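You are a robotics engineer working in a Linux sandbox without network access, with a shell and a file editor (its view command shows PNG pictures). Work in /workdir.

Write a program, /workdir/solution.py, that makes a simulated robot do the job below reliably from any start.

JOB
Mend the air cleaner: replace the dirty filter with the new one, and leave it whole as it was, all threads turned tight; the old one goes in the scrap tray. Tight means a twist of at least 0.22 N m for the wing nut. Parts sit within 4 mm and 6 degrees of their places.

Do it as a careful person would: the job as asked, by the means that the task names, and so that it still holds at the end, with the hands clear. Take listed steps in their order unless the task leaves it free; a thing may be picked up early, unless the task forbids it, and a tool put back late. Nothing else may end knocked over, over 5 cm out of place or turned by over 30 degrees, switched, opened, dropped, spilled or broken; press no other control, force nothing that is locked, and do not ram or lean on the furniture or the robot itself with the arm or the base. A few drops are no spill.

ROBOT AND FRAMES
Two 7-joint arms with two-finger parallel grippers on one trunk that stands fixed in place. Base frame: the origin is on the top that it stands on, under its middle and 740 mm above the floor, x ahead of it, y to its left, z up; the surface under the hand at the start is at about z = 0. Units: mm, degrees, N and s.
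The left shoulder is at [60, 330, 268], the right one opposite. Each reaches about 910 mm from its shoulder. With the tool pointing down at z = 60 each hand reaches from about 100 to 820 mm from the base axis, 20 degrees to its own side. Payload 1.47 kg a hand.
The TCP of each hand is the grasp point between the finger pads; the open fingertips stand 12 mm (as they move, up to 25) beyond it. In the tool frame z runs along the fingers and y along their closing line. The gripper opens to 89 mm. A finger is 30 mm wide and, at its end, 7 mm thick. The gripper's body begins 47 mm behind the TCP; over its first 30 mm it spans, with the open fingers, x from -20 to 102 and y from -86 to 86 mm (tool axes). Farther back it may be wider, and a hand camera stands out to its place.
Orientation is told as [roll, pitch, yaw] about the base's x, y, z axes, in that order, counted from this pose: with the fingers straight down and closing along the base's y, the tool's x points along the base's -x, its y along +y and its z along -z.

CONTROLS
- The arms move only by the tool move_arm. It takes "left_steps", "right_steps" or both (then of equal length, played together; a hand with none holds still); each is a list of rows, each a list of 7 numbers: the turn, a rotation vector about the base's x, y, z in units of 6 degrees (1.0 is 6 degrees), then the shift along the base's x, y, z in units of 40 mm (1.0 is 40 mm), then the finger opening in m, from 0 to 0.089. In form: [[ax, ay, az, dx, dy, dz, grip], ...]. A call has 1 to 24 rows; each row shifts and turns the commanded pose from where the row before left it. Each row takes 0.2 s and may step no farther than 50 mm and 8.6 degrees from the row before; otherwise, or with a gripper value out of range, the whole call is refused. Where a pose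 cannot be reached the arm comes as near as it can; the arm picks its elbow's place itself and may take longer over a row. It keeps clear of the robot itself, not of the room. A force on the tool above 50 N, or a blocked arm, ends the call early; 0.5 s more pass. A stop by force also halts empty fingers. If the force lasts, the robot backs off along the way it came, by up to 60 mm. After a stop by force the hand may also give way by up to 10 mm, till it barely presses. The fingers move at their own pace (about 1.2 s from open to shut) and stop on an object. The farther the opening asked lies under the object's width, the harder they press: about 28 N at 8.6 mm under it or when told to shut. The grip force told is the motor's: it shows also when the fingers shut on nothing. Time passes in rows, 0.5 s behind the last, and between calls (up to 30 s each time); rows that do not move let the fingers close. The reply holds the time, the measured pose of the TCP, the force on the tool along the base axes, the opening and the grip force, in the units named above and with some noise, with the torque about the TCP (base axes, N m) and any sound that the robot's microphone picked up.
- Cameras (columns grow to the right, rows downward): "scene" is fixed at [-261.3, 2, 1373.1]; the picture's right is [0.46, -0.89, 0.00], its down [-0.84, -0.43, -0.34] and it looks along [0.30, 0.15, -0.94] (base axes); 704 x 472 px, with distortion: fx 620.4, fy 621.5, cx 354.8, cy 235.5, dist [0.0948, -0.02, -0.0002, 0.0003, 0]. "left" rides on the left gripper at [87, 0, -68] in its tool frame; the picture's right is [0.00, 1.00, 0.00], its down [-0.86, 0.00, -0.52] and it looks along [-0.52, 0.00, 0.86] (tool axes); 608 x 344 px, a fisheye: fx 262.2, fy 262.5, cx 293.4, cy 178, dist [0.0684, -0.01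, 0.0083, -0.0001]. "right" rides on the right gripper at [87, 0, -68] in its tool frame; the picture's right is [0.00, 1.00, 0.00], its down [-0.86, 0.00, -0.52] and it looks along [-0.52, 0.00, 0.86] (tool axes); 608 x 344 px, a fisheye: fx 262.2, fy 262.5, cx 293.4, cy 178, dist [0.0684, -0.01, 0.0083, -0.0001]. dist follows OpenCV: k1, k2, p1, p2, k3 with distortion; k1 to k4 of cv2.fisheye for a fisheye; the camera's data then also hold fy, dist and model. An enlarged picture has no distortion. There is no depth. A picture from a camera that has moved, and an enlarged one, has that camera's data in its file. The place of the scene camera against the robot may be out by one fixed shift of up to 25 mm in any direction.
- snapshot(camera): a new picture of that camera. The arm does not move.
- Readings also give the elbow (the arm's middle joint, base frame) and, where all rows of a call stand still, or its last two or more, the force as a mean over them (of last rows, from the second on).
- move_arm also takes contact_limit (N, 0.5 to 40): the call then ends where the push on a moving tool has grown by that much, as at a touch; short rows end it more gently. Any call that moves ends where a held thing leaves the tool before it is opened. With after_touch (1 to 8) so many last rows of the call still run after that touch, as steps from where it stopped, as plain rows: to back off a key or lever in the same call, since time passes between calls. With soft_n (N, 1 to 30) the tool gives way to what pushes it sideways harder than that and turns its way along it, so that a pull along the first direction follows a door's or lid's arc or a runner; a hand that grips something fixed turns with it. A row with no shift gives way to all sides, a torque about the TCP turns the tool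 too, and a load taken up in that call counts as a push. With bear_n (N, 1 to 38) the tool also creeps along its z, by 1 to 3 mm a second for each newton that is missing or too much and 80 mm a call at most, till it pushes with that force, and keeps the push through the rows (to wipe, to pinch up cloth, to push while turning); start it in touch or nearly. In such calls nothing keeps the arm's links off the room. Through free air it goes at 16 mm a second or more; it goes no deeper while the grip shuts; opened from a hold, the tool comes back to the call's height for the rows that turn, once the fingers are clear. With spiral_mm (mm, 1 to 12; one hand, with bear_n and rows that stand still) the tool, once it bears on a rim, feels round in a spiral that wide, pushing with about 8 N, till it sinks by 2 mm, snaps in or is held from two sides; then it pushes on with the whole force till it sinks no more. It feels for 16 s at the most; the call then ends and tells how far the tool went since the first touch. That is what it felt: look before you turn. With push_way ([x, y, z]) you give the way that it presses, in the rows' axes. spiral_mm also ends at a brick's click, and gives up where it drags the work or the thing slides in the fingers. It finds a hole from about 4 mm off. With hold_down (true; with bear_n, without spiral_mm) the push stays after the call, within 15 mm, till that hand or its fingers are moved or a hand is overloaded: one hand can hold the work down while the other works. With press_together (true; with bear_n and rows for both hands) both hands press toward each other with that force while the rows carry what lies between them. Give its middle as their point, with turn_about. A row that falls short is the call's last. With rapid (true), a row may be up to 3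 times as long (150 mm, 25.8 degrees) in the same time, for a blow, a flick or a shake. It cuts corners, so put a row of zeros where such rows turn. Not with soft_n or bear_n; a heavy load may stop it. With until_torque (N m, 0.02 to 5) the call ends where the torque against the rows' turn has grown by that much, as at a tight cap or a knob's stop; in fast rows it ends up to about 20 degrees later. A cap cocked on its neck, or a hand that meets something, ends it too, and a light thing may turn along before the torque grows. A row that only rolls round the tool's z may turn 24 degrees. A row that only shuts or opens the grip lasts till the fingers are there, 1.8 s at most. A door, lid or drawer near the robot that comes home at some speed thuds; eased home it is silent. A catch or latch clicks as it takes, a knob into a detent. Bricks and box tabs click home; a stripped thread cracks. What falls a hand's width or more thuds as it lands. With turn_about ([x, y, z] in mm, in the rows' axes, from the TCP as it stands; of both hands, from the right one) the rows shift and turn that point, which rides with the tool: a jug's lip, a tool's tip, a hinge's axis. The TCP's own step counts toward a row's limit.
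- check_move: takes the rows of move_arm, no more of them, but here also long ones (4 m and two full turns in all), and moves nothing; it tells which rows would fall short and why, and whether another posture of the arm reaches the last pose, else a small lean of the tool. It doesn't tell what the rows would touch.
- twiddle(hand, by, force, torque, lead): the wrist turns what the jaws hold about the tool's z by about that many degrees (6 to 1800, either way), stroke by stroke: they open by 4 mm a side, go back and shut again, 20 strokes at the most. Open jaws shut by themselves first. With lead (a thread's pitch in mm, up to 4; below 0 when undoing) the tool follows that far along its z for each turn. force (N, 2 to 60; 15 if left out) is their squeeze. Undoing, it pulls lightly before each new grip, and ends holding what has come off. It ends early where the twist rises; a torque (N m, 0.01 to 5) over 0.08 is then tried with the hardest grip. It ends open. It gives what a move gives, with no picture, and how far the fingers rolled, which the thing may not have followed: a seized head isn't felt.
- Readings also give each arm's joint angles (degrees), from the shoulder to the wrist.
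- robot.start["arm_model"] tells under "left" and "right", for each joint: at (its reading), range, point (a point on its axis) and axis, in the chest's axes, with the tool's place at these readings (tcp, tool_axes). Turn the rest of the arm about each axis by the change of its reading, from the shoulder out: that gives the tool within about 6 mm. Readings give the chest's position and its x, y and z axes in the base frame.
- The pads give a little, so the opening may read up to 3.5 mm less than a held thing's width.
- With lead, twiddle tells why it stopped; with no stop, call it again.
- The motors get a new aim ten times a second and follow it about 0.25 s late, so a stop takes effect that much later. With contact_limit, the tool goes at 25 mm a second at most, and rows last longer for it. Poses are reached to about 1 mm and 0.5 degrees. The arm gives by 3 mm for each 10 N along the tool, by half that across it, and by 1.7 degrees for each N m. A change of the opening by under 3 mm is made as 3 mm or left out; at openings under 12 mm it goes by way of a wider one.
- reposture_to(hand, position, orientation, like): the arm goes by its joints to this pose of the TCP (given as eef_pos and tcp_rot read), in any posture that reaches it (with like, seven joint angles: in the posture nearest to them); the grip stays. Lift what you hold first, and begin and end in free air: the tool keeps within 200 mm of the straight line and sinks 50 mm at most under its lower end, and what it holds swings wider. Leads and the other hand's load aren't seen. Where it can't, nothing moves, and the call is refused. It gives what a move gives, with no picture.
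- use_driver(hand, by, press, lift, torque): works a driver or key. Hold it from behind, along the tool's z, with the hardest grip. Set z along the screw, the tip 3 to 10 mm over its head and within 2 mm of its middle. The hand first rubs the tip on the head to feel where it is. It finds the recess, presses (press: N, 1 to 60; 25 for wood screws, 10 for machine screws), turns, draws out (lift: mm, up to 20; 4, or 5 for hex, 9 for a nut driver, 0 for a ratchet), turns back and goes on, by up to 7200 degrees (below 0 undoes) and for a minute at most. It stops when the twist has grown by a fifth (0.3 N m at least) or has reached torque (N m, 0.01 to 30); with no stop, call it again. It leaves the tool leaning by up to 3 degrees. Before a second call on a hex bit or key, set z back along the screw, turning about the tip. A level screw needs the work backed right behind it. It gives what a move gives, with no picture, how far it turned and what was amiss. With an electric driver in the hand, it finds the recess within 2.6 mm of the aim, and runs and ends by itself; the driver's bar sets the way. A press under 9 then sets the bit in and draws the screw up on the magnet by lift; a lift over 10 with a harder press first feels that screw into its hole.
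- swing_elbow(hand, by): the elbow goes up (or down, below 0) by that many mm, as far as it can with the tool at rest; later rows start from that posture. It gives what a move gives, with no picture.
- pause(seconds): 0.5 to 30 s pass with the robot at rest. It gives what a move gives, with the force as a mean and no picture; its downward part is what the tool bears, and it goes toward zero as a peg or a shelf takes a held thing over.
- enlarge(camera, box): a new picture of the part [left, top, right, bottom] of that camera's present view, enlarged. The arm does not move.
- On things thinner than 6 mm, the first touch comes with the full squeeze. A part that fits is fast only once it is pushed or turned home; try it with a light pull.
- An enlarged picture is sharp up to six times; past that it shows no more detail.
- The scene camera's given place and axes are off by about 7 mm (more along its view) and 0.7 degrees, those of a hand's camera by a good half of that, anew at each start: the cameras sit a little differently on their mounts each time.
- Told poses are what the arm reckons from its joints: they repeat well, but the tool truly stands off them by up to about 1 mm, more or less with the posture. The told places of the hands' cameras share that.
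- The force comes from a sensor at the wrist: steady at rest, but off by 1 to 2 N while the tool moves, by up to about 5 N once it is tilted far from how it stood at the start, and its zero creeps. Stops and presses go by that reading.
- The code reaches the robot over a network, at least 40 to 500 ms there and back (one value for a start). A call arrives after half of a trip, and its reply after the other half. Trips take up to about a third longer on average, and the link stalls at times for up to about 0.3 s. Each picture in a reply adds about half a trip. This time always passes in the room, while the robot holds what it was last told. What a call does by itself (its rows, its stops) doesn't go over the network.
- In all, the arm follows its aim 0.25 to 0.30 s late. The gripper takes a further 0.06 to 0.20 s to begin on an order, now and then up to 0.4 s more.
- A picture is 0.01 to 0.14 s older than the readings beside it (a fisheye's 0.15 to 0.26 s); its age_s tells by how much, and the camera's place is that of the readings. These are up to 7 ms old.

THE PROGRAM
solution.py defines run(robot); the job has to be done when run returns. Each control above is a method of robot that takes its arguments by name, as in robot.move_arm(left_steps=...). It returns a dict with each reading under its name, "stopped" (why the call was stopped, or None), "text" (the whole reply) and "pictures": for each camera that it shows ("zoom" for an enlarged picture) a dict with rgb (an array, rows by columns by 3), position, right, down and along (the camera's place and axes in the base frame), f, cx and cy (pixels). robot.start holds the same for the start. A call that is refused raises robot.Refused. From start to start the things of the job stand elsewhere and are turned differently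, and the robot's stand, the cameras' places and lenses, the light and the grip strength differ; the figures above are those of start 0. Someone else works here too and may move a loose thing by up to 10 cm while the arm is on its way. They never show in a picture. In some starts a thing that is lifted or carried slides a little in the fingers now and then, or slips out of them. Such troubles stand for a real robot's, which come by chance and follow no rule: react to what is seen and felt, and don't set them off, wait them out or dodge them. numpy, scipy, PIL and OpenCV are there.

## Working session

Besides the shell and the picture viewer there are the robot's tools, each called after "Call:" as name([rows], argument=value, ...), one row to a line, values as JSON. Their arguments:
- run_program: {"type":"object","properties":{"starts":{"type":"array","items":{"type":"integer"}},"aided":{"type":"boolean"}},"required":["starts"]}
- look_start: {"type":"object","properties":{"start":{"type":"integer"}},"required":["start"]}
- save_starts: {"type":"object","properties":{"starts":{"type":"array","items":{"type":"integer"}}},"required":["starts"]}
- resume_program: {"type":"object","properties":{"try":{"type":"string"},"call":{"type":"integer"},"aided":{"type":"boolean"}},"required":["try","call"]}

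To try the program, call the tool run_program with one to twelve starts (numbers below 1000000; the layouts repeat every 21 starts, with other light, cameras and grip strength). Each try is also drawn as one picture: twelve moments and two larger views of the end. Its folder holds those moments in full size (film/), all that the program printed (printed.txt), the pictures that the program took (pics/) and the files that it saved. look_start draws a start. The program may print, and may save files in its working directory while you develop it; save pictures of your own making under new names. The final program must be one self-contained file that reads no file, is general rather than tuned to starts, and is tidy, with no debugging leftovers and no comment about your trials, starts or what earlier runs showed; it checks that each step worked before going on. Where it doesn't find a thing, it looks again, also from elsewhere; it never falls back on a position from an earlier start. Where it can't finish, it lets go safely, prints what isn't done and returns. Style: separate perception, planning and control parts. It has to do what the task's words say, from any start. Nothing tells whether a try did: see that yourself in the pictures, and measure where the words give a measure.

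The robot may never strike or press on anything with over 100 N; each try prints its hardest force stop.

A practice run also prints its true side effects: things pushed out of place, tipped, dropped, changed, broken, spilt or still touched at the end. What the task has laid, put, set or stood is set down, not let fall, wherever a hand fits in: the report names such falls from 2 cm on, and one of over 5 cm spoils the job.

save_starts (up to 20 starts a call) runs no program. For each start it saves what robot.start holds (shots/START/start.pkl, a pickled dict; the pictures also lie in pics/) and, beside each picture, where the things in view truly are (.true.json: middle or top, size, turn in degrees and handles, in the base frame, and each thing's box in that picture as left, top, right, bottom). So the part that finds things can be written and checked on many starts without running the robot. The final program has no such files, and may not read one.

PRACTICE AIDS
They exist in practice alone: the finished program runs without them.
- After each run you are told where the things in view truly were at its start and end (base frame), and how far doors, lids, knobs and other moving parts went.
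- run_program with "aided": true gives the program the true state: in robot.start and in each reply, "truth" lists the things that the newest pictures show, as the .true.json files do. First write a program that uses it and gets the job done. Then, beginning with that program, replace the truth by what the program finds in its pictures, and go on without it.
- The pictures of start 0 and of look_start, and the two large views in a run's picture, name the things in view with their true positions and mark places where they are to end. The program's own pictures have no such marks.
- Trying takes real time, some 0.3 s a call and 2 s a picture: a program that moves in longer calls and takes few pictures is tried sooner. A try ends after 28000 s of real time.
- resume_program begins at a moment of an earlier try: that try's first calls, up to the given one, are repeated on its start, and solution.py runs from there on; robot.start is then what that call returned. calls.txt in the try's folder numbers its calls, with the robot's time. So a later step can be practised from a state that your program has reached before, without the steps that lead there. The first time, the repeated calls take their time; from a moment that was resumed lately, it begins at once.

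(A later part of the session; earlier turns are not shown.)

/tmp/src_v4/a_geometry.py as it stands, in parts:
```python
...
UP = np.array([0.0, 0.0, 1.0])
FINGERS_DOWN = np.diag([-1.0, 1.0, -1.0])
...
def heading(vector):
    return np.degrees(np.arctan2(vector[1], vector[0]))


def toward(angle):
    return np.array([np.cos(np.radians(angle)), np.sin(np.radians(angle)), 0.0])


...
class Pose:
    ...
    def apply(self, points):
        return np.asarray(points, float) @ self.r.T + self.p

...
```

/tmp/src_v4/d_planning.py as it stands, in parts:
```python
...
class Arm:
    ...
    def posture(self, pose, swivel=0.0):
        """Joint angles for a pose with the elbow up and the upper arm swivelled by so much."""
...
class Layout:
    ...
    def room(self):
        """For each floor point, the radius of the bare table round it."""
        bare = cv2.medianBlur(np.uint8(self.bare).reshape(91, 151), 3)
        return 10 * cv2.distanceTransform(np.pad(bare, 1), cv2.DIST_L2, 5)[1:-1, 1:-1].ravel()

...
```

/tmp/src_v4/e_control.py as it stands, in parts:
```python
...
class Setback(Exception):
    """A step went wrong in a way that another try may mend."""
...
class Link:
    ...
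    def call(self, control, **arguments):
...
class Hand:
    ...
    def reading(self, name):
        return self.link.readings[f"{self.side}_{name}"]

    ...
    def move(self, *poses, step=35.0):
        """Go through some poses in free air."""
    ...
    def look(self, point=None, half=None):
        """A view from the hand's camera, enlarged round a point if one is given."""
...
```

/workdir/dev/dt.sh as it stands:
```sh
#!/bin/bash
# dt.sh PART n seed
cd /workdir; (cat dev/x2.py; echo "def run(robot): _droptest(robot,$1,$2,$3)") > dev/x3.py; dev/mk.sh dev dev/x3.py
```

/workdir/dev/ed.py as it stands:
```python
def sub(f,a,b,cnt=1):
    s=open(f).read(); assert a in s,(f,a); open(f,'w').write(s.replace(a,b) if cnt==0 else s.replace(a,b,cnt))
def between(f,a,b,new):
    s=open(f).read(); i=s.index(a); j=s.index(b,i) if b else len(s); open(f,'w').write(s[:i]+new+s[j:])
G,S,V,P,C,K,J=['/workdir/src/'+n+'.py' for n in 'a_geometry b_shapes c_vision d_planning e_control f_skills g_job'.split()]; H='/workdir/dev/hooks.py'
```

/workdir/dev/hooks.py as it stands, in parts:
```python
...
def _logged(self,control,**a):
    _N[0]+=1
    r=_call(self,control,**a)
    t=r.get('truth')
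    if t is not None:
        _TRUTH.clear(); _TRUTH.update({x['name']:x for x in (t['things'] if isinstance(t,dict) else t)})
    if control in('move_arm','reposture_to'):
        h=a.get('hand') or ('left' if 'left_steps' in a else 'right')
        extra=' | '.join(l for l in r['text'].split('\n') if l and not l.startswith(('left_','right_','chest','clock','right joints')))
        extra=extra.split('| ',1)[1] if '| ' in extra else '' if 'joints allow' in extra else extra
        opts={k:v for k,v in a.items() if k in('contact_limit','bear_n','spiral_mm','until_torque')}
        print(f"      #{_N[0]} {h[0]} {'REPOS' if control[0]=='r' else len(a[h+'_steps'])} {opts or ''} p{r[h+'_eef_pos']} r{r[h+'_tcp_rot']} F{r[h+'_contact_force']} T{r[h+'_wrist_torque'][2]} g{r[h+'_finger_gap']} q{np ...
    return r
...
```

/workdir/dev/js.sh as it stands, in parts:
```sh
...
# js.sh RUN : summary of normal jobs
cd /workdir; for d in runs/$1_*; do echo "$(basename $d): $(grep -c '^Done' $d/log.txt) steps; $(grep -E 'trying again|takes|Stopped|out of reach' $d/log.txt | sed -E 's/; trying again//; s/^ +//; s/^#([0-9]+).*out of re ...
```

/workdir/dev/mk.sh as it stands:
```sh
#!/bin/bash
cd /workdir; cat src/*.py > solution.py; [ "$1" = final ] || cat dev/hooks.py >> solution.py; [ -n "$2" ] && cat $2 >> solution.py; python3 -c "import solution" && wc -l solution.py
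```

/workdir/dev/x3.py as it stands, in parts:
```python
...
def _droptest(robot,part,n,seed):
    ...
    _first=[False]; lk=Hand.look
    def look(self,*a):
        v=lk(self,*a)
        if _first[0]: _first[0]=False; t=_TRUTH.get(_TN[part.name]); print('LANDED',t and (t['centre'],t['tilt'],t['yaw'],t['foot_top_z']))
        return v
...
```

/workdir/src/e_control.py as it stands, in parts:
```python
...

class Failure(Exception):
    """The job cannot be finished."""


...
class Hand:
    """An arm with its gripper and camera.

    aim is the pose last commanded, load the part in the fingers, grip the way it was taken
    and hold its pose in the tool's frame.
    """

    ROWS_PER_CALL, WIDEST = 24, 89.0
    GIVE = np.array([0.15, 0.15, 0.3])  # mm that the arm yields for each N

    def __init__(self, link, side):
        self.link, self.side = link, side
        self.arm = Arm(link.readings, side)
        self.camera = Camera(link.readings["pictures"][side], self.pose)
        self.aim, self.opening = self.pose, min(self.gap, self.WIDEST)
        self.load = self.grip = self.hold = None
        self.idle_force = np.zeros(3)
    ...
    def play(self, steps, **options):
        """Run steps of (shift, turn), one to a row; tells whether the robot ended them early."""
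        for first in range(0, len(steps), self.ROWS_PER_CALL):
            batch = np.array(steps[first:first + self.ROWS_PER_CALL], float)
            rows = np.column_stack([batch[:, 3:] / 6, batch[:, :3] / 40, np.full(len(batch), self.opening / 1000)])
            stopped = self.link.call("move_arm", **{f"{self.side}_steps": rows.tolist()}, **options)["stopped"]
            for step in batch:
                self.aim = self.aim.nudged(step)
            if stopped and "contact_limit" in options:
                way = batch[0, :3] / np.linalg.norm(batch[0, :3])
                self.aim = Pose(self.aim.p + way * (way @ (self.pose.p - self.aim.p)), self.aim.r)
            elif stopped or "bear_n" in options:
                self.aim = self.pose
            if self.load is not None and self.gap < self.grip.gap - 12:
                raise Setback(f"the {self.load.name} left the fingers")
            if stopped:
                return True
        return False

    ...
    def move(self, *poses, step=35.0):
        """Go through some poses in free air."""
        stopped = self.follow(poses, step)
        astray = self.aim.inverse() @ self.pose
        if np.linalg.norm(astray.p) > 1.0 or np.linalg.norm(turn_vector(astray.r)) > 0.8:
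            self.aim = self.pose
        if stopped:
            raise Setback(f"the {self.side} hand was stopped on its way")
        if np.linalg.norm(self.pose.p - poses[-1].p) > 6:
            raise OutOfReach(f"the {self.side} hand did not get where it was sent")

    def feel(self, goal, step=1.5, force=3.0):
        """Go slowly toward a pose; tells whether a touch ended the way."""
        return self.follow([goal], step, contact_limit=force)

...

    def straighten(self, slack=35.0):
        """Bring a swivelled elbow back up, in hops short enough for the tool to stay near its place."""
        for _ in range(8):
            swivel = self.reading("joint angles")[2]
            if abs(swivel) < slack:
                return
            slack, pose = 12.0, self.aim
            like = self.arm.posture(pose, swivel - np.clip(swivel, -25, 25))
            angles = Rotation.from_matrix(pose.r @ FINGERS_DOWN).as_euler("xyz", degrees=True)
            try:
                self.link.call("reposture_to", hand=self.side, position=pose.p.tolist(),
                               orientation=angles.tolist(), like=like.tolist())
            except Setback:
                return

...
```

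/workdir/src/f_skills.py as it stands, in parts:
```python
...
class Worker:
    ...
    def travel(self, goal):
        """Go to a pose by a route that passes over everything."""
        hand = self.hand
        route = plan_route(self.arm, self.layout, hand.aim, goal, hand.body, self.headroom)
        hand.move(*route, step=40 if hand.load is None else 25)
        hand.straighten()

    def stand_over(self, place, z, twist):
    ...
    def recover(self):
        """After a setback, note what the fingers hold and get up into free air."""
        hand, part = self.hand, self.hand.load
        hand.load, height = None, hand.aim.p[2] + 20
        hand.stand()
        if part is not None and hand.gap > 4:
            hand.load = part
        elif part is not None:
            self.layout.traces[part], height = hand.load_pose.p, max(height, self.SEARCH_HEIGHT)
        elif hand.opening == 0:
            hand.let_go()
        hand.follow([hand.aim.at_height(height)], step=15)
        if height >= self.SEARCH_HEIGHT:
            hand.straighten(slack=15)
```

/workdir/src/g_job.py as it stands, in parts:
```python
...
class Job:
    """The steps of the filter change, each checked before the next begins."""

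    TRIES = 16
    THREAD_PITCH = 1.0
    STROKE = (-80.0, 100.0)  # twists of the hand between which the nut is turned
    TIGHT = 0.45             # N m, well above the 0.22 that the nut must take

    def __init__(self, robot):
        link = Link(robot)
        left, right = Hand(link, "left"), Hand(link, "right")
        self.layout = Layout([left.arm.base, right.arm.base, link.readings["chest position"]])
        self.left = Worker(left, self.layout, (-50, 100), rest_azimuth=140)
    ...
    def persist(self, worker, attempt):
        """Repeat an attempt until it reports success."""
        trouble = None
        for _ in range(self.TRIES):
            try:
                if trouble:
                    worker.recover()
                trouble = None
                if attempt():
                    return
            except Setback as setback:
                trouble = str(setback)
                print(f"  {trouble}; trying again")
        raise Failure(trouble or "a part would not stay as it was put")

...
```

Call:
run_program(starts=[2], aided=true)

```text
start 2: the program ran to its end; ended at 81 s after 39 calls; force stops 0; side effects: none; picture: runs/038_start2/film.png
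truly, at the start (base frame, mm): new filter middle [293.0, 446.0, 25.0], turned 75.0 degrees; air cleaner lid middle [157.0, 170.0, 71.0], turned -90.0 degrees; sealing washer middle [157.0, 170.0, 91.0], turned -90.0 degrees; wing nut middle [157.0, 170.0, 107.0], turned -90.0 degrees; cleaner scrap top [217.0, -110.0, 4.0], turned -90.0 degrees; air cleaner leaflet middle [510.0, 285.0, 133.0], turned -91.0 degrees; scrap tray middle [217.0, -110.0, 20.0], turned -90.0 degrees
truly, at the end (base frame, mm): new filter middle [293.0, 446.0, 25.0], turned 75.0 degrees; air cleaner lid middle [157.0, 170.0, 71.0], turned -90.0 degrees; sealing washer middle [157.0, 170.0, 91.0], turned -90.0 degrees; wing nut middle [157.0, 170.0, 107.0], turned -90.0 degrees; cleaner scrap top [217.0, -110.0, 4.0], turned -90.0 degrees; scrap tray middle [217.0, -110.0, 20.0], turned -90.0 degrees; air cleaner leaflet middle [510.0, 285.0, 133.0], turned -91.0 degrees
47.] elbow [ -20. -323.  555.] side 14 None 
  swing t 49.6 [ 388.6 -302.2  199.9] [ -1. -26.   6. 146.   3.  59.  47.] elbow [ -21. -323.  554.] side 14 None chest axes: [[1.0, 0.0, 0.0], [0.0, 1.0, 0.0], [0.0, 0.0, 1.0]]
go (5, 330, 200, 0) t 51.9 [ 388.6 -300.9  200.9] [  7. -26.  -2. 146.  -1.  60.   1.] elbow [ -20. -343.  554.] side -6 None 
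  swing t 52.9 [ 388.5 -301.   200.7] [  7. -26.  -2. 146.  -1.  60.   1.] elbow [ -20. -342.  554.] side -5 None chest axes: [[1.0, 0.0, 0.0], [0.0, 1.0, 0.0], [0.0, 0.0, 1.0]]
go (5, 330, 200, 0, 0, 30) t 55.1 [ 388.9 -302.   199.7] [  7.   0.  -4. 121.   2.  89.  -2.] elbow [ 113. -327.  561.] side -1 None 
  swing t 56.1 [ 388.7 -301.8  199.6] [  7.   0.  -4. 121.   2.  89.  -2.] elbow [ 113. -327.  561.] side -1 None chest axes: [[1.0, 0.0, 0.0], [0.0, 1.0, 0.0], [0.0, 0.0, 1.0]]
go (5, 330, 200, 0, 0, 60) t 58.3 [ 388.5 -301.7  200.6] [  6.  26.  -4.  97.   3. 117.  -3.] elbow [ 234. -315.  509.] side 0 None 
  swing t 59.3 [ 388.5 -301.7  200.4] [  6.  26.  -4.  97.   3. 117.  -3.] elbow [ 234. -315.  509.] side 0 None chest axes: [[1.0, 0.0, 0.0], [0.0, 1.0, 0.0], [0.0, 0.0, 1.0]]
go (5, 330, 200, 0, 0, 0) t 61.5 [ 388.6 -301.5  199.7] [  9. -26.  -4. 146.  -2.  59.   2.] elbow [ -19. -347.  555.] side -10 None 
  swing t 62.5 [ 388.7 -301.6  199.8] [  9. -26.  -4. 146.  -2.  60.   2.] elbow [ -19. -346.  555.] side -9 None chest axes: [[1.0, 0.0, 0.0], [0.0, 1.0, 0.0], [0.0, 0.0, 1.0]]
go (40, 300, 300, 0) t 64.8 [ 288.8 -137.8  300.6] [ 28. -36.  10. 137.   6.  79.  -6.] elbow [ -61. -383.  535.] side 37 None 
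go (75, 480, 200, 0) t 68.6 [184.8 133.7 198.8] [ 43.   5.  33. 117.  -3.  60.   2.] elbow [  91. -263.  556.] side -13 None 
  swing t 69.6 [184.8 133.6 199.2] [ 43.   5.  33. 117.  -3.  59.   2.] elbow [  90. -263.  557.] side -12 None chest axes: [[1.0, 0.0, 0.0], [0.0, 1.0, 0.0], [0.0, 0.0, 1.0]]
go (75, 480, 200, 100) t 73.5 [184.7 133.7 201.1] [ 38.   5.  38. 117.  -3.  60. -98.] elbow [  92. -264.  557.] side -14 None 
  swing t 74.4 [184.7 133.7 201. ] [ 38.   5.  38. 117.  -3.  60. -98.] elbow [  92. -264.  557.] side -14 None chest axes: [[1.0, 0.0, 0.0], [0.0, 1.0, 0.0], [0.0, 0.0, 1.0]]
go (75, 480, 200, -80) t 79.9 [184.8 133.9 200.6] [ 45.   4.  31. 117.  -2.  59.  82.] elbow [  88. -264.  557.] side -10 None 
  swing t 80.9 [184.9 133.9 200.6] [ 45.   4.  31. 117.  -2.  59.  82.] elbow [  88. -264.  557.] side -10 None chest axes: [[1.0, 0.0, 0.0], [0.0, 1.0, 0.0], [0.0, 0.0, 1.0]]
```

```bash
cd /workdir; cut -c1-140 runs/038_start2/printed.txt | head -18; grep -v -E "^(left_|right_|chest|clock)" runs/038_start2/log.txt | grep -v -E "^ +#" | sort | uniq -c | sort -rn | head -20 | cut -c1-250
```

```text
start t 19.3 [462.7   7.2 399.2] [  32.   12.   10.   74.   -2.   94. -139.] elbow [ 151. -263.  543.] side -7 None 
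go (70, 400, 400, 90) t 22.1 [196.3  45.7 399.8] [ 43. -15.  22. 103.   5.  91. -95.] elbow [  25. -335.  564.] side 31 None 
  swing t 23.1 [196.6  45.8 400. ] [ 43. -15.  22. 103.   5.  91. -95.] elbow [  26. -335.  564.] side 30 None chest axes: [[1.0, 0.0, 0.0],
go (70, 280, 400, 90) t 25.4 [155.4 -67.3 399.4] [  45.  -38.   15.  120.    9.   97. -102.] elbow [ -48. -420.  530.] side 71 None 
  swing t 26.6 [155.6 -66.9 399.4] [ 65. -36.   3. 120.   2.  96. -92.] elbow [   3. -446.  536.] side 14 None chest axes: [[1.0, 0.0, 0.0],
go (45, 280, 400, 90) t 28.8 [ 258.1 -132.7  399.7] [ 54. -36.  -6. 120.  -3.  96. -86.] elbow [ -12. -438.  536.] side -26 None 
  swing t 29.8 [ 257.9 -132.5  399.8] [ 54. -36.  -6. 120.  -3.  96. -86.] elbow [ -12. -438.  536.] side -26 None chest axes: [[1.0, 0.0, 0
go (20, 280, 400, 90) t 32.1 [ 323.5 -234.8  399.6] [ 43. -38. -14. 120.  -9.  96. -79.] elbow [ -33. -433.  531.] side -65 None 
  swing t 33.3 [ 323.5 -234.5  399.8] [ 25. -36.  -3. 120.  -2.  96. -87.] elbow [ -56. -388.  536.] side -15 None chest axes: [[1.0, 0.0, 0
go (5, 280, 400, 90) t 35.5 [ 339.1 -305.9  399.7] [ 19. -36.  -9. 120.  -5.  96. -84.] elbow [ -63. -381.  534.] side -40 None 
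  swing t 36.5 [ 339.1 -305.5  399.7] [ 19. -36.  -9. 120.  -5.  96. -84.] elbow [ -63. -381.  534.] side -40 None chest axes: [[1.0, 0.0, 0
go (5, 280, 400, 20) t 40.4 [ 339.1 -306.   399.7] [  1. -36.   3. 120.   2.  96. -22.] elbow [ -70. -329.  536.] side 12 None 
  swing t 41.3 [ 339.2 -306.   399.7] [  1. -36.   2. 120.   2.  96. -22.] elbow [ -70. -329.  536.] side 12 None chest axes: [[1.0, 0.0, 0.
go (5, 280, 400, -50) t 45.2 [ 339.  -305.6  399.9] [-19. -38.  15. 120.   9.  97.  38.] elbow [ -67. -272.  531.] side 69 None 
  swing t 46.4 [ 339.1 -305.6  399.9] [ -1. -36.   4. 120.   2.  96.  47.] elbow [ -70. -325.  536.] side 17 None chest axes: [[1.0, 0.0, 0.
go (5, 330, 200, -50) t 48.7 [ 388.7 -302.2  199.4] [ -1. -26.   6. 146.   3.  59.  47.] elbow [ -20. -323.  555.] side 14 None 
  swing t 49.6 [ 388.6 -302.2  199.9] [ -1. -26.   6. 146.   3.  59.  47.] elbow [ -21. -323.  554.] side 14 None chest axes: [[1.0, 0.0, 0.
go (5, 330, 200, 0) t 51.9 [ 388.6 -300.9  200.9] [  7. -26.  -2. 146.  -1.  60.   1.] elbow [ -20. -343.  554.] side -6 None 
     15 right hand out of reach, approached as far as the arm can: row 1
```

```bash
cd /workdir; python3 - <<'E'
exec(open('dev/ed.py').read())
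sub(C,'''class Failure(Exception):''','''class Bump(Setback):
    """The arm met something where free air was expected."""


class Failure(Exception):''')
sub(C,'''    ROWS_PER_CALL, WIDEST = 24, 89.0
''','''    ROWS_PER_CALL, POSES_PER_LEG, WIDEST = 24, 7, 89.0
''')
sub(C,'''            if self.load is not None and self.gap < self.grip.gap - 12:
''','''            if self.load is not None and (self.gap < self.grip.gap - 12 or "left the tool" in str(stopped)):
''')
sub(C,'''            raise Setback(f"the {self.side} hand was stopped on its way")
''','''            raise Bump(f"the {self.side} hand was stopped on its way")
''')
sub(C,'''    def feel(self, goal''','''    def cruise(self, route, step):
        """Follow a long route in legs, so that the elbow cannot drift far out into the room."""
        *legs, last = (route[first:first + self.POSES_PER_LEG] for first in range(0, len(route), self.POSES_PER_LEG))
        for leg in legs:
            with suppress(OutOfReach):
                self.move(*leg, step=step)
            self.raise_elbow()
        self.move(*last, step=step)
        self.straighten()

    def feel(self, goal''')
between(C,'''    def straighten(self''','''    def look(self''','''    def raise_elbow(self):
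        """Swing the elbow back up if it has sunk to one side of the arm."""
        wrist = self.pose.apply(-200 * UP)
        if abs((self.reading("elbow") - self.arm.base) @ toward(heading(wrist - self.arm.base) + 90)) > 55:
            self.link.call("swing_elbow", hand=self.side, by=300)

    def straighten(self, slack=35.0):
        """Unwind a swivelled upper arm, in hops short enough for the tool to stay near its place."""
        self.raise_elbow()
        for _ in range(8):
            swivel = self.reading("joint angles")[2]
            if abs(swivel) < slack:
                return
            slack, pose = 12.0, self.aim
            like = self.arm.posture(pose, swivel - np.clip(swivel, -25, 25))
            angles = Rotation.from_matrix(pose.r @ FINGERS_DOWN).as_euler("xyz", degrees=True)
            try:
                stopped = self.link.call("reposture_to", hand=self.side, position=pose.p.tolist(),
                                         orientation=angles.tolist(), like=like.tolist())["stopped"]
            except Setback:
                return
            if stopped:
                self.aim = self.pose
                raise Bump(f"the {self.side} arm was stopped as it straightened")

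''')
sub(K,'''        hand.move(*route, step=40 if hand.load is None else 25)
        hand.straighten()
''','''        hand.cruise(route, step=40 if hand.load is None else 25)
''')
sub(K,'''        if height >= self.SEARCH_HEIGHT:
            hand.straighten(slack=15)
''','''        if height >= self.SEARCH_HEIGHT:
            hand.straighten(slack=15)
        else:
            hand.raise_elbow()
''')
sub(J,'''    TRIES = 16
''','''    TRIES, MOST_BUMPS = 16, 3
''')
sub(J,'''        trouble = None
        for _ in range(self.TRIES):''','''        trouble, bumps = None, 0
        for _ in range(self.TRIES):''')
sub(J,'''                trouble = str(setback)
                print''','''                trouble, bumps = str(setback), bumps + isinstance(setback, Bump)
                if bumps >= self.MOST_BUMPS:
                    break
                print''')
sub(H,'''    if control in('move_arm','reposture_to'):''','''    if control in('move_arm','reposture_to','swing_elbow'):''')
sub(H,'''{'REPOS' if control[0]=='r' else len''','''{'REPOS' if control[0]=='r' else 'SWING' if control[0]=='s' else len''')
sub(H,'''{extra[:200]}")''','''E{np.round(r[h+'_elbow']).astype(int).tolist()} {'' if control[0]=='s' and not r['stopped'] else extra[:200]} {'STOP='+repr(r['stopped']) if r['stopped'] else ''}")''')
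E
dev/dt.sh NUT 4 11; awk 'length>120 {print FILENAME":"FNR": "length}' src/*.py
```

```text
1726 solution.py
```

Call:
run_program(starts=[4,0,1,5,6,8,10,11,13,15,17,19], aided=true)

```text
start 4: the program ran to its end; ended at 1188 s after 728 calls; force stops 0; side effects: none; picture: runs/039_start4/film.png
truly, at the start (base frame, mm): new filter middle [255.0, 440.0, 25.0], turned -24.0 degrees; air cleaner lid middle [157.0, 170.0, 71.0], turned -90.0 degrees; sealing washer middle [157.0, 170.0, 91.0], turned -90.0 degrees; wing nut middle [157.0, 170.0, 107.0], turned -90.0 degrees; cleaner scrap top [217.0, -110.0, 4.0], turned -90.0 degrees; air cleaner leaflet middle [461.0, 58.0, 133.0], turned -94.0 degrees; scrap tray middle [217.0, -110.0, 20.0], turned -90.0 degrees
truly, at the end (base frame, mm): new filter middle [255.0, 440.0, 25.0], turned -24.0 degrees; air cleaner lid middle [157.0, 170.0, 71.0], turned -90.0 degrees; sealing washer middle [157.0, 170.0, 91.0], turned -89.0 degrees; wing nut middle [300.0, 169.0, 12.0], turned 70.0 degrees; cleaner scrap top [217.0, -110.0, 4.0], turned -90.0 degrees; air cleaner leaflet middle [461.0, 58.0, 133.0], turned -94.0 degrees; scrap tray middle [217.0, -110.0, 20.0], turned -90.0 degrees
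drops 8

start 0: the program ran to its end; ended at 1469 s after 894 calls; force stops 0; side effects: none; picture: runs/039_start0/film.png
truly, at the start (base frame, mm): new filter middle [114.0, 497.0, 25.0], turned -4.0 degrees; air cleaner lid middle [157.0, 170.0, 71.0], turned -90.0 degrees; sealing washer middle [157.0, 170.0, 91.0], turned -90.0 degrees; wing nut middle [157.0, 170.0, 107.0], turned -90.0 degrees; cleaner scrap top [217.0, -110.0, 4.0], turned -90.0 degrees; air cleaner leaflet middle [510.0, 110.0, 133.0], turned -88.0 degrees; scrap tray middle [217.0, -110.0, 20.0], turned -90.0 degrees
truly, at the end (base frame, mm): new filter middle [114.0, 497.0, 25.0], turned -4.0 degrees; air cleaner lid middle [156.0, 171.0, 71.0], turned -90.0 degrees; sealing washer middle [157.0, 170.0, 91.0], turned -89.0 degrees; wing nut middle [310.0, 172.0, 12.0], turned 110.0 degrees; cleaner scrap top [217.0, -110.0, 4.0], turned -90.0 degrees; air cleaner leaflet middle [510.0, 110.0, 133.0], turned -88.0 degrees; scrap tray middle [217.0, -110.0, 20.0], turned -90.0 degrees
drops 7

start 1: the program ran to its end; ended at 1064 s after 718 calls; force stops 0; side effects: none; picture: runs/039_start1/film.png
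truly, at the start (base frame, mm): new filter middle [212.0, 502.0, 25.0], turned -59.0 degrees; air cleaner lid middle [157.0, 170.0, 71.0], turned -90.0 degrees; sealing washer middle [157.0, 170.0, 91.0], turned -90.0 degrees; wing nut middle [157.0, 170.0, 107.0], turned -90.0 degrees; cleaner scrap top [217.0, -110.0, 4.0], turned -90.0 degrees; air cleaner leaflet middle [462.0, 106.0, 133.0], turned -94.0 degrees
truly, at the end (base frame, mm): new filter middle [212.0, 502.0, 25.0], turned -59.0 degrees; air cleaner lid middle [157.0, 170.0, 71.0], turned -90.0 degrees; sealing washer middle [157.0, 170.0, 91.0], turned -89.0 degrees; wing nut middle [300.0, 170.0, 12.0], turned 70.0 degrees; cleaner scrap top [217.0, -110.0, 4.0], turned -90.0 degrees; air cleaner leaflet middle [462.0, 106.0, 133.0], turned -94.0 degrees; scrap tray middle [217.0, -110.0, 20.0], turned -90.0 degrees
drops 8

start 5: the program ran to its end; ended at 382 s after 246 calls; force stops 3, the hardest at 66 N; side effects: none; picture: runs/039_start5/film.png
truly, at the start (base frame, mm): new filter middle [247.0, 454.0, 25.0], turned 68.0 degrees; air cleaner lid middle [157.0, 170.0, 71.0], turned -90.0 degrees; sealing washer middle [157.0, 170.0, 91.0], turned -90.0 degrees; wing nut middle [157.0, 170.0, 107.0], turned -90.0 degrees; cleaner scrap top [217.0, -110.0, 4.0], turned -90.0 degrees; air cleaner leaflet middle [462.0, 49.0, 133.0], turned -83.0 degrees; scrap tray middle [217.0, -110.0, 20.0], turned -90.0 degrees
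truly, at the end (base frame, mm): new filter middle [247.0, 454.0, 25.0], turned 68.0 degrees; air cleaner lid middle [157.0, 170.0, 71.0], turned -90.0 degrees; sealing washer middle [157.0, 170.0, 91.0], turned -89.0 degrees; wing nut middle [606.0, -247.0, 12.0], turned 5.0 degrees; cleaner scrap top [217.0, -110.0, 4.0], turned -90.0 degrees; air cleaner leaflet middle [462.0, 49.0, 133.0], turned -83.0 degrees; scrap tray middle [217.0, -110.0, 20.0], turned -90.0 degrees
Stopped, because the right hand was stopped on its way
drops 1

start 6: the program ran to its end; ended at 1201 s after 744 calls; force stops 3, the hardest at 83 N; side effects: cleaner scrap was pushed out of place; picture: runs/039_start6/film.png
truly, at the start (base frame, mm): new filter middle [363.0, 445.0, 25.0], turned 121.0 degrees; air cleaner lid middle [157.0, 170.0, 71.0], turned -90.0 degrees; sealing washer middle [157.0, 170.0, 91.0], turned -90.0 degrees; wing nut middle [157.0, 170.0, 107.0], turned -90.0 degrees; cleaner scrap top [217.0, -110.0, 4.0], turned -90.0 degrees; air cleaner leaflet middle [519.0, 96.0, 133.0], turned -91.0 degrees; scrap tray middle [217.0, -110.0, 20.0], turned -90.0 degrees
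truly, at the end (base frame, mm): new filter middle [363.0, 445.0, 25.0], turned 121.0 degrees; air cleaner lid middle [157.0, 169.0, 71.0], turned -78.0 degrees; sealing washer middle [157.0, 169.0, 91.0], turned -77.0 degrees; wing nut middle [261.0, 184.0, 7.0], turned 79.0 degrees; cleaner scrap top [212.0, -221.0, 4.0], turned -128.0 degrees; air cleaner leaflet middle [519.0, 96.0, 133.0], turned -91.0 degrees
Stopped, because the right hand was stopped on its way
drops 7

start 8: the program ran to its end; ended at 1315 s after 825 calls; force stops 0; side effects: none; picture: runs/039_start8/film.png
truly, at the start (base frame, mm): new filter middle [253.0, 545.0, 25.0], turned -73.0 degrees; air cleaner lid middle [157.0, 170.0, 71.0], turned -90.0 degrees; sealing washer middle [157.0, 170.0, 91.0], turned -90.0 degrees; wing nut middle [157.0, 170.0, 107.0], turned -90.0 degrees; cleaner scrap top [217.0, -110.0, 4.0], turned -90.0 degrees; air cleaner leaflet middle [492.0, 261.0, 133.0], turned -89.0 degrees; scrap tray middle [217.0, -110.0, 20.0], turned -90.0 degrees
truly, at the end (base frame, mm): new filter middle [253.0, 545.0, 25.0], turned -73.0 degrees; air cleaner lid middle [158.0, 169.0, 71.0], turned -90.0 degrees; sealing washer middle [157.0, 171.0, 91.0], turned -89.0 degrees; wing nut middle [310.0, 171.0, 12.0], turned 70.0 degrees; cleaner scrap top [217.0, -110.0, 4.0], turned -90.0 degrees; air cleaner leaflet middle [492.0, 261.0, 133.0], turned -89.0 degrees; scrap tray middle [217.0, -110.0, 20.0], turned -90.0 degrees
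drops 8

start 10: the program ran to its end; ended at 685 s after 473 calls; force stops 0; side effects: none; picture: runs/039_start10/film.png
truly, at the start (base frame, mm): new filter middle [264.0, 474.0, 25.0], turned -156.0 degrees; air cleaner lid middle [157.0, 170.0, 71.0], turned -90.0 degrees; sealing washer middle [157.0, 170.0, 91.0], turned -90.0 degrees; wing nut middle [157.0, 170.0, 107.0], turned -90.0 degrees; cleaner scrap top [217.0, -110.0, 4.0], turned -90.0 degrees; air cleaner leaflet middle [504.0, 115.0, 133.0], turned -93.0 degrees; scrap tray middle [217.0, -110.0, 20.0], turned -90.0 degrees
truly, at the end (base frame, mm): new filter middle [264.0, 474.0, 25.0], turned -156.0 degrees; air cleaner lid middle [157.0, 170.0, 71.0], turned -90.0 degrees; sealing washer middle [157.0, 170.0, 91.0], turned -89.0 degrees; wing nut middle [258.0, 179.0, 12.0], turned 110.0 degrees; cleaner scrap top [217.0, -110.0, 4.0], turned -90.0 degrees; scrap tray middle [217.0, -110.0, 20.0], turned -90.0 degrees; air cleaner leaflet middle [504.0, 115.0, 133.0], turned -93.0 degrees
Stopped, because the right hand did not get where it was sent
drops 2

start 11: the program ran to its end; ended at 1101 s after 618 calls; force stops 0; side effects: none; picture: runs/039_start11/film.png
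truly, at the start (base frame, mm): new filter middle [209.0, 403.0, 25.0], turned -17.0 degrees; air cleaner lid middle [157.0, 170.0, 71.0], turned -90.0 degrees; sealing washer middle [157.0, 170.0, 91.0], turned -90.0 degrees; wing nut middle [157.0, 170.0, 107.0], turned -90.0 degrees; cleaner scrap top [217.0, -110.0, 4.0], turned -90.0 degrees; air cleaner leaflet middle [478.0, 272.0, 133.0], turned -102.0 degrees; scrap tray middle [217.0, -110.0, 20.0], turned -90.0 degrees
truly, at the end (base frame, mm): new filter middle [209.0, 403.0, 25.0], turned -17.0 degrees; air cleaner lid middle [158.0, 170.0, 71.0], turned -90.0 degrees; sealing washer middle [158.0, 170.0, 91.0], turned -89.0 degrees; wing nut middle [376.0, -259.0, 12.0], turned 21.0 degrees; cleaner scrap top [217.0, -110.0, 4.0], turned -90.0 degrees; scrap tray middle [217.0, -110.0, 20.0], turned -90.0 degrees
drops 8

start 13: the program ran to its end; ended at 728 s after 404 calls; force stops 3, the hardest at 62 N; side effects: cleaner scrap was pushed out of place; picture: runs/039_start13/film.png
truly, at the start (base frame, mm): new filter middle [230.0, 465.0, 25.0], turned -79.0 degrees; air cleaner lid middle [157.0, 170.0, 71.0], turned -90.0 degrees; sealing washer middle [157.0, 170.0, 91.0], turned -90.0 degrees; wing nut middle [157.0, 170.0, 107.0], turned -90.0 degrees; cleaner scrap top [217.0, -110.0, 4.0], turned -90.0 degrees; air cleaner leaflet middle [464.0, 257.0, 133.0], turned -100.0 degrees; scrap tray middle [217.0, -110.0, 20.0], turned -90.0 degrees
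truly, at the end (base frame, mm): new filter middle [230.0, 465.0, 25.0], turned -79.0 degrees; air cleaner lid middle [157.0, 170.0, 71.0], turned -90.0 degrees; sealing washer middle [157.0, 170.0, 91.0], turned -89.0 degrees; wing nut middle [485.0, -121.0, 12.0], turned 10.0 degrees; cleaner scrap top [383.0, -24.0, 6.0], turned -171.0 degrees; scrap tray middle [383.0, -24.0, 22.0], turned -171.0 degrees; air cleaner leaflet middle [468.0, 273.0, 133.0], turned -101.0 degrees
Stopped, because the right hand was stopped on its way
drops 2

start 15: the program ran to its end; ended at 1192 s after 770 calls; force stops 0; side effects: none; picture: runs/039_start15/film.png
truly, at the start (base frame, mm): new filter middle [240.0, 544.0, 25.0], turned -96.0 degrees; air cleaner lid middle [157.0, 170.0, 71.0], turned -90.0 degrees; sealing washer middle [157.0, 170.0, 91.0], turned -90.0 degrees; wing nut middle [157.0, 170.0, 107.0], turned -90.0 degrees; cleaner scrap top [217.0, -110.0, 4.0], turned -90.0 degrees; air cleaner leaflet middle [527.0, 140.0, 133.0], turned -91.0 degrees; scrap tray middle [217.0, -110.0, 20.0], turned -90.0 degrees
truly, at the end (base frame, mm): new filter middle [240.0, 544.0, 25.0], turned -96.0 degrees; air cleaner lid middle [157.0, 170.0, 71.0], turned -90.0 degrees; sealing washer middle [157.0, 170.0, 91.0], turned -89.0 degrees; wing nut middle [311.0, 171.0, 12.0], turned 70.0 degrees; cleaner scrap top [217.0, -110.0, 4.0], turned -90.0 degrees; air cleaner leaflet middle [527.0, 140.0, 133.0], turned -91.0 degrees; scrap tray middle [217.0, -110.0, 20.0], turned -90.0 degrees
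drops 8

start 17: the program ran to its end; ended at 1001 s after 666 calls; force stops 0; side effects: none; picture: runs/039_start17/film.png
truly, at the start (base frame, mm): new filter middle [237.0, 494.0, 25.0], turned -151.0 degrees; air cleaner lid middle [157.0, 170.0, 71.0], turned -90.0 degrees; sealing washer middle [157.0, 170.0, 91.0], turned -90.0 degrees; wing nut middle [157.0, 170.0, 107.0], turned -90.0 degrees; cleaner scrap top [217.0, -110.0, 4.0], turned -90.0 degrees; air cleaner leaflet middle [462.0, 61.0, 133.0], turned -89.0 degrees; scrap tray middle [217.0, -110.0, 20.0], turned -90.0 degrees
truly, at the end (base frame, mm): new filter middle [237.0, 494.0, 25.0], turned -151.0 degrees; air cleaner lid middle [158.0, 170.0, 71.0], turned -91.0 degrees; sealing washer middle [157.0, 169.0, 91.0], turned -90.0 degrees; wing nut middle [302.0, 170.0, 12.0], turned 70.0 degrees; cleaner scrap top [217.0, -112.0, 4.0], turned -91.0 degrees; air cleaner leaflet middle [462.0, 61.0, 133.0], turned -89.0 degrees; scrap tray middle [217.0, -112.0, 20.0], turned -91.0 degrees
drops 8

start 19: the program ran to its end; ended at 1264 s after 787 calls; force stops 0; side effects: none; picture: runs/039_start19/film.png
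truly, at the start (base frame, mm): new filter middle [208.0, 470.0, 25.0], turned -137.0 degrees; air cleaner lid middle [157.0, 170.0, 71.0], turned -90.0 degrees; sealing washer middle [157.0, 170.0, 91.0], turned -90.0 degrees; wing nut middle [157.0, 170.0, 107.0], turned -90.0 degrees; cleaner scrap top [217.0, -110.0, 4.0], turned -90.0 degrees; air cleaner leaflet middle [510.0, 67.0, 133.0], turned -96.0 degrees; scrap tray middle [217.0, -110.0, 20.0], turned -90.0 degrees
truly, at the end (base frame, mm): new filter middle [208.0, 470.0, 25.0], turned -137.0 degrees; air cleaner lid middle [157.0, 170.0, 71.0], turned -92.0 degrees; sealing washer middle [157.0, 170.0, 91.0], turned -91.0 degrees; wing nut middle [310.0, 170.0, 12.0], turned -88.0 degrees; cleaner scrap top [218.0, -113.0, 4.0], turned -91.0 degrees; air cleaner leaflet middle [510.0, 67.0, 133.0], turned -96.0 degrees; scrap tray middle [218.0, -113.0, 20.0], turned -91.0 degrees
drops 8
```

```bash
cd /workdir; for s in 5 13; do echo "== $s"; grep -B26 -A6 -m1 -E "stopped on its way" runs/039_start$s/log.txt | sed -E 's/ T[-0-9.]+//; s/\([0-9.]+s\)//; s/  +/ /g' | cut -c1-290; done
```

```text
== 5
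 #224 r 1 p[570.2, -321.8, 86.5] r[0.0, -0.2, -79.2] F[-0.1, 0.0, 0.0] g0.0 q[12, 19, -12, 118, 5, 44, -104] E[202, -310, 529] 
 # aim-pose [0.3, 0.2, 0.9]
DROP 1 wing nut from [ 570.2 -321.4 15.7]
 (injected); trying again
 #225 r 3 p[570.2, -321.8, 86.5] r[0.0, -0.2, -79.2] F[0.0, -0.1, 0.1] g0.0 q[12, 19, -12, 118, 5, 44, -104] E[202, -310, 529] 
 # aim-pose [0.3, 0.2, 0.9]
 #226 r 10 p[569.8, -322.0, 229.6] r[0.0, -0.2, -79.2] F[-0.1, 0.0, 0.0] g0.0 q[12, 8, -12, 108, 2, 65, -101] E[151, -321, 551] 
 # aim-pose [0.7, 0.4, 0.4]
 #227 r 3 p[525.4, -321.9, 229.1] r[0.1, -0.2, -78.7] F[-0.1, -0.3, 0.3] g0.0 q[13, -1, -12, 118, 0, 63, -100] E[108, -330, 562] 
 # aim-pose [-0.0, -0.7, 0.9]
LANDED ([570.0, -320.0, 12.0], 0, 12.0, [0.0, 24.0])
 @229 sweep wing nut: [ 569.3 -320.4 -0.2] tilt 2.3 yaw 11 q 0.77 TRUE [570.0, -320.0, 12.0] z[0.0, 24.0] tilt 0 yaw 12.0
 #230 r 6 p[570.1, -320.8, 76.5] r[-2.4, 0.0, -79.0] F[0.4, 0.0, 0.2] g0.0 q[14, 22, -13, 116, 6, 46, -104] E[213, -305, 522] 
 # aim-pose [0.3, 0.6, -0.6]
 #231 r 1 p[569.9, -320.6, 76.6] r[-2.4, 0.0, -79.0] F[-0.2, -0.2, 0.3] g57.9 q[14, 22, -13, 116, 6, 46, -104] E[213, -305, 522] 
 # aim-pose [0.5, 0.4, -0.7]
 @233 examine wing nut: [ 560.5 -335.6 -14.9] tilt 0.0 yaw 31 q 0.04 TRUE [606.0, -247.0, 12.0] z[0.0, 24.0] tilt 0 yaw 5.0
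 #234 r 6 p[527.6, -371.2, 230.6] r[0.3, -0.1, -85.1] F[0.0, 0.0, 0.6] g57.9 q[12, 0, -16, 117, 0, 63, -100] E[111, -335, 561] 
 # aim-pose [0.6, 0.2, -0.6]
 @236 sweep wing nut: [ 641.1 -248.1 11.2] tilt 111.6 yaw -28 q 0.36 / [ 653. -402.8 11.3] tilt 113.2 yaw -125 q 0.35 TRUE [606.0, -247.0, 12.0] z[0.0, 24.0] tilt 0 yaw 5.0
 #237 r 6 p[545.5, -357.5, 207.7] r[-0.1, -0.2, -118.8] F[-0.2, -0.1, 0.4] g57.9 q[12, 5, -16, 115, 1, 61, -65] E[135, -328, 556] 
 # aim-pose [0.2, 0.0, 0.2]
 #238 r 7 p[556.9, -329.2, 183.4] r[2.9, 4.8, -153.4] F[-32.7, 10.2, 7.4] g57.9 q[16, 4, -16, 121, 1, 49, -27] E[133, -324, 557] 
 # aim-pose [8.6, -11.2, -1.7]
 #239 r 8 p[553.8, -324.1, 186.4] r[3.1, 5.1, -153.9] F[-1.2, 1.1, -0.1] g57.9 q[16, 3, -16, 122, 0, 49, -25] E[128, -325, 558] stopped in row 2 (right hand): the force on the tool passed its limit at 66 N (the readings are from after the stop); the commanded pose is now the measured one S
 # aim-pose [0.0, 0.0, 0.0]
 the right hand was stopped on its way; trying again
 #240 r 3 p[552.8, -326.3, 185.4] r[1.8, 3.4, -155.2] F[-0.1, -0.2, 0.4] g57.9 q[16, 4, -16, 120, 1, 52, -25] E[134, -324, 556] stops so far: 1, the hardest at 66 N 
 # aim-pose [1.0, 2.2, 1.0]
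 #241 r 2 p[552.7, -326.5, 205.3] r[1.8, 3.4, -155.2] F[-0.2, 0.1, 0.0] g57.9 q[16, 3, -16, 118, 1, 55, -25] E[127, -326, 558] stops so far: 1, the hardest at 66 N 
 # aim-pose [1.1, 2.4, 1.1]
 #242 r 6 p[556.7, -299.2, 194.4] r[2.9, 10.1, -171.2] F[-0.9, -0.6, 0.4] g57.9 q[19, 0, -14, 125, -3, 44, -2] E[115, -325, 561] stopped in row 6 (right hand): the force on the tool passed its limit at 50 N (the readings are from after the stop); the commanded pose is now the measured one 
 # aim-pose [0.0, 0.0, 0.0]
== 13
 @377 examine wing nut: [ 541. -133.1 -85.3] tilt 37.0 yaw 90 q 0.39 TRUE [485.0, -121.0, 12.0] z[0.0, 24.0] tilt 0 yaw 10.0
 #378 r 7 p[485.9, -15.8, 247.0] r[0.4, -0.1, -43.6] F[-0.5, 0.4, -0.1] g58.8 q[12, 12, 27, 101, -6, 68, -96] E[157, -285, 546] 
 # aim-pose [-0.0, -0.3, -0.0]
 @380 examine wing nut: [ 540. -70.1 -186.9] tilt 18.2 yaw 97 q 0.39 TRUE [485.0, -121.0, 12.0] z[0.0, 24.0] tilt 0 yaw 10.0
 #381 r 9 p[451.6, -127.6, 127.6] r[0.2, 0.2, -54.1] F[-0.5, 0.3, -0.1] g58.8 q[6, 3, 22, 132, -1, 45, -98] E[120, -305, 558] 
 # aim-pose [0.4, 0.2, 0.6]
 #382 r 4 p[488.6, -118.7, 72.7] r[0.1, 0.2, -55.9] F[-0.3, 0.4, 0.0] g58.8 q[7, 16, 20, 126, -8, 39, -92] E[185, -297, 536] 
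 # aim-pose [-0.3, -0.5, 0.2]
 @384 examine wing nut: [ 517.7 -132.4 -15.8] tilt 0.0 yaw -97 q 0.15 TRUE [485.0, -121.0, 12.0] z[0.0, 24.0] tilt 0 yaw 10.0
 #385 r 7 p[497.1, -204.6, 186.7] r[0.4, 0.0, -64.1] F[-0.7, 0.4, 0.0] g58.8 q[0, 0, 16, 125, 0, 55, -100] E[108, -316, 561] 
 # aim-pose [-0.4, 0.4, 0.5]
 #386 r 2 p[534.1, -225.9, 229.6] r[0.3, -0.1, -67.6] F[-0.5, 0.4, -0.2] g58.8 q[-2, 3, 15, 114, -1, 63, -99] E[126, -319, 558] 
 # aim-pose [-0.5, 0.1, 0.4]
 @388 sweep wing nut: [ 483.8 -120.5 -0.7] tilt 2.1 yaw 11 q 0.72 / [ 505.1 -105.1 3.8] tilt 36.4 yaw 29 q 0.33 TRUE [485.0, -121.0, 12.0] z[0.0, 24.0] tilt 0 yaw 10.0
 #389 r 8 p[460.7, -135.2, 85.1] r[-0.8, 1.5, -75.8] F[-0.5, 0.6, 0.3] g58.8 q[5, 9, 20, 132, -2, 40, -77] E[153, -303, 549] 
 # aim-pose [-0.1, -0.2, 0.9]
 #390 r 2 p[484.6, -121.2, 74.8] r[-1.0, 2.0, -79.1] F[-0.6, 0.2, -0.1] g58.8 q[6, 15, 19, 127, -4, 40, -73] E[181, -299, 538] 
 # aim-pose [-0.1, 0.0, 0.7]
 @392 examine wing nut: [ 490.9 -116.8 10.3] tilt 0.0 yaw 56 q 0.16 TRUE [485.0, -121.0, 12.0] z[0.0, 24.0] tilt 0 yaw 10.0
 #393 r 3 p[505.5, -105.0, 110.5] r[0.3, 0.2, -78.3] F[-0.7, 0.4, -0.1] g58.8 q[8, 15, 19, 120, -7, 46, -70] E[179, -295, 539] 
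 # aim-pose [-0.4, -0.1, 0.0]
 @395 examine wing nut: [ 510.4 -124.9 -11.5] tilt 35.1 yaw 57 q 0.28 TRUE [485.0, -121.0, 12.0] z[0.0, 24.0] tilt 0 yaw 10.0
 #396 r 6 p[560.5, -144.6, 73.4] r[0.1, 0.0, -119.8] F[-0.1, 0.8, -0.4] g58.8 q[11, 24, 10, 113, -6, 44, -36] E[221, -289, 515] 
 # aim-pose [-0.1, -0.2, 0.5]
 #397 r 7 p[568.3, -141.8, 67.2] r[5.0, 3.9, -134.9] F[-1.7, 1.9, 0.0] g58.8 q[16, 23, 5, 117, -9, 35, -17] E[215, -281, 517] stopped in row 6 (right hand): the force on the tool passed its limit at 62 N (the readings are from after the stop); the commanded pose is now the measured one STO
 # aim-pose [0.0, 0.0, 0.0]
 the right hand was stopped on its way; trying again
 #398 r 3 p[568.6, -145.0, 67.6] r[3.0, 2.9, -137.4] F[-1.3, 0.2, 0.0] g58.8 q[15, 24, 6, 115, -6, 38, -17] E[219, -282, 515] stops so far: 1, the hardest at 62 N 
 # aim-pose [-0.3, 3.2, -0.4]
 #399 r 2 p[568.7, -144.5, 87.3] r[2.9, 2.8, -137.5] F[-1.2, 0.1, -0.1] g58.8 q[15, 22, 6, 115, -6, 40, -18] E[210, -285, 521] stops so far: 1, the hardest at 62 N 
 # aim-pose [-0.4, 2.7, -0.1]
 #400 r 6 p[569.1, -131.9, 77.9] r[6.0, 9.0, -143.3] F[-1.9, 1.5, -0.5] g58.8 q[19, 20, 3, 120, -10, 29, -7] E[203, -279, 524] stopped in row 4 (right hand): the force on the tool passed its limit at 55 N (the readings are from after the stop); the commanded pose is now the measured one ST
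 # aim-pose [0.0, 0.0, 0.0]
```

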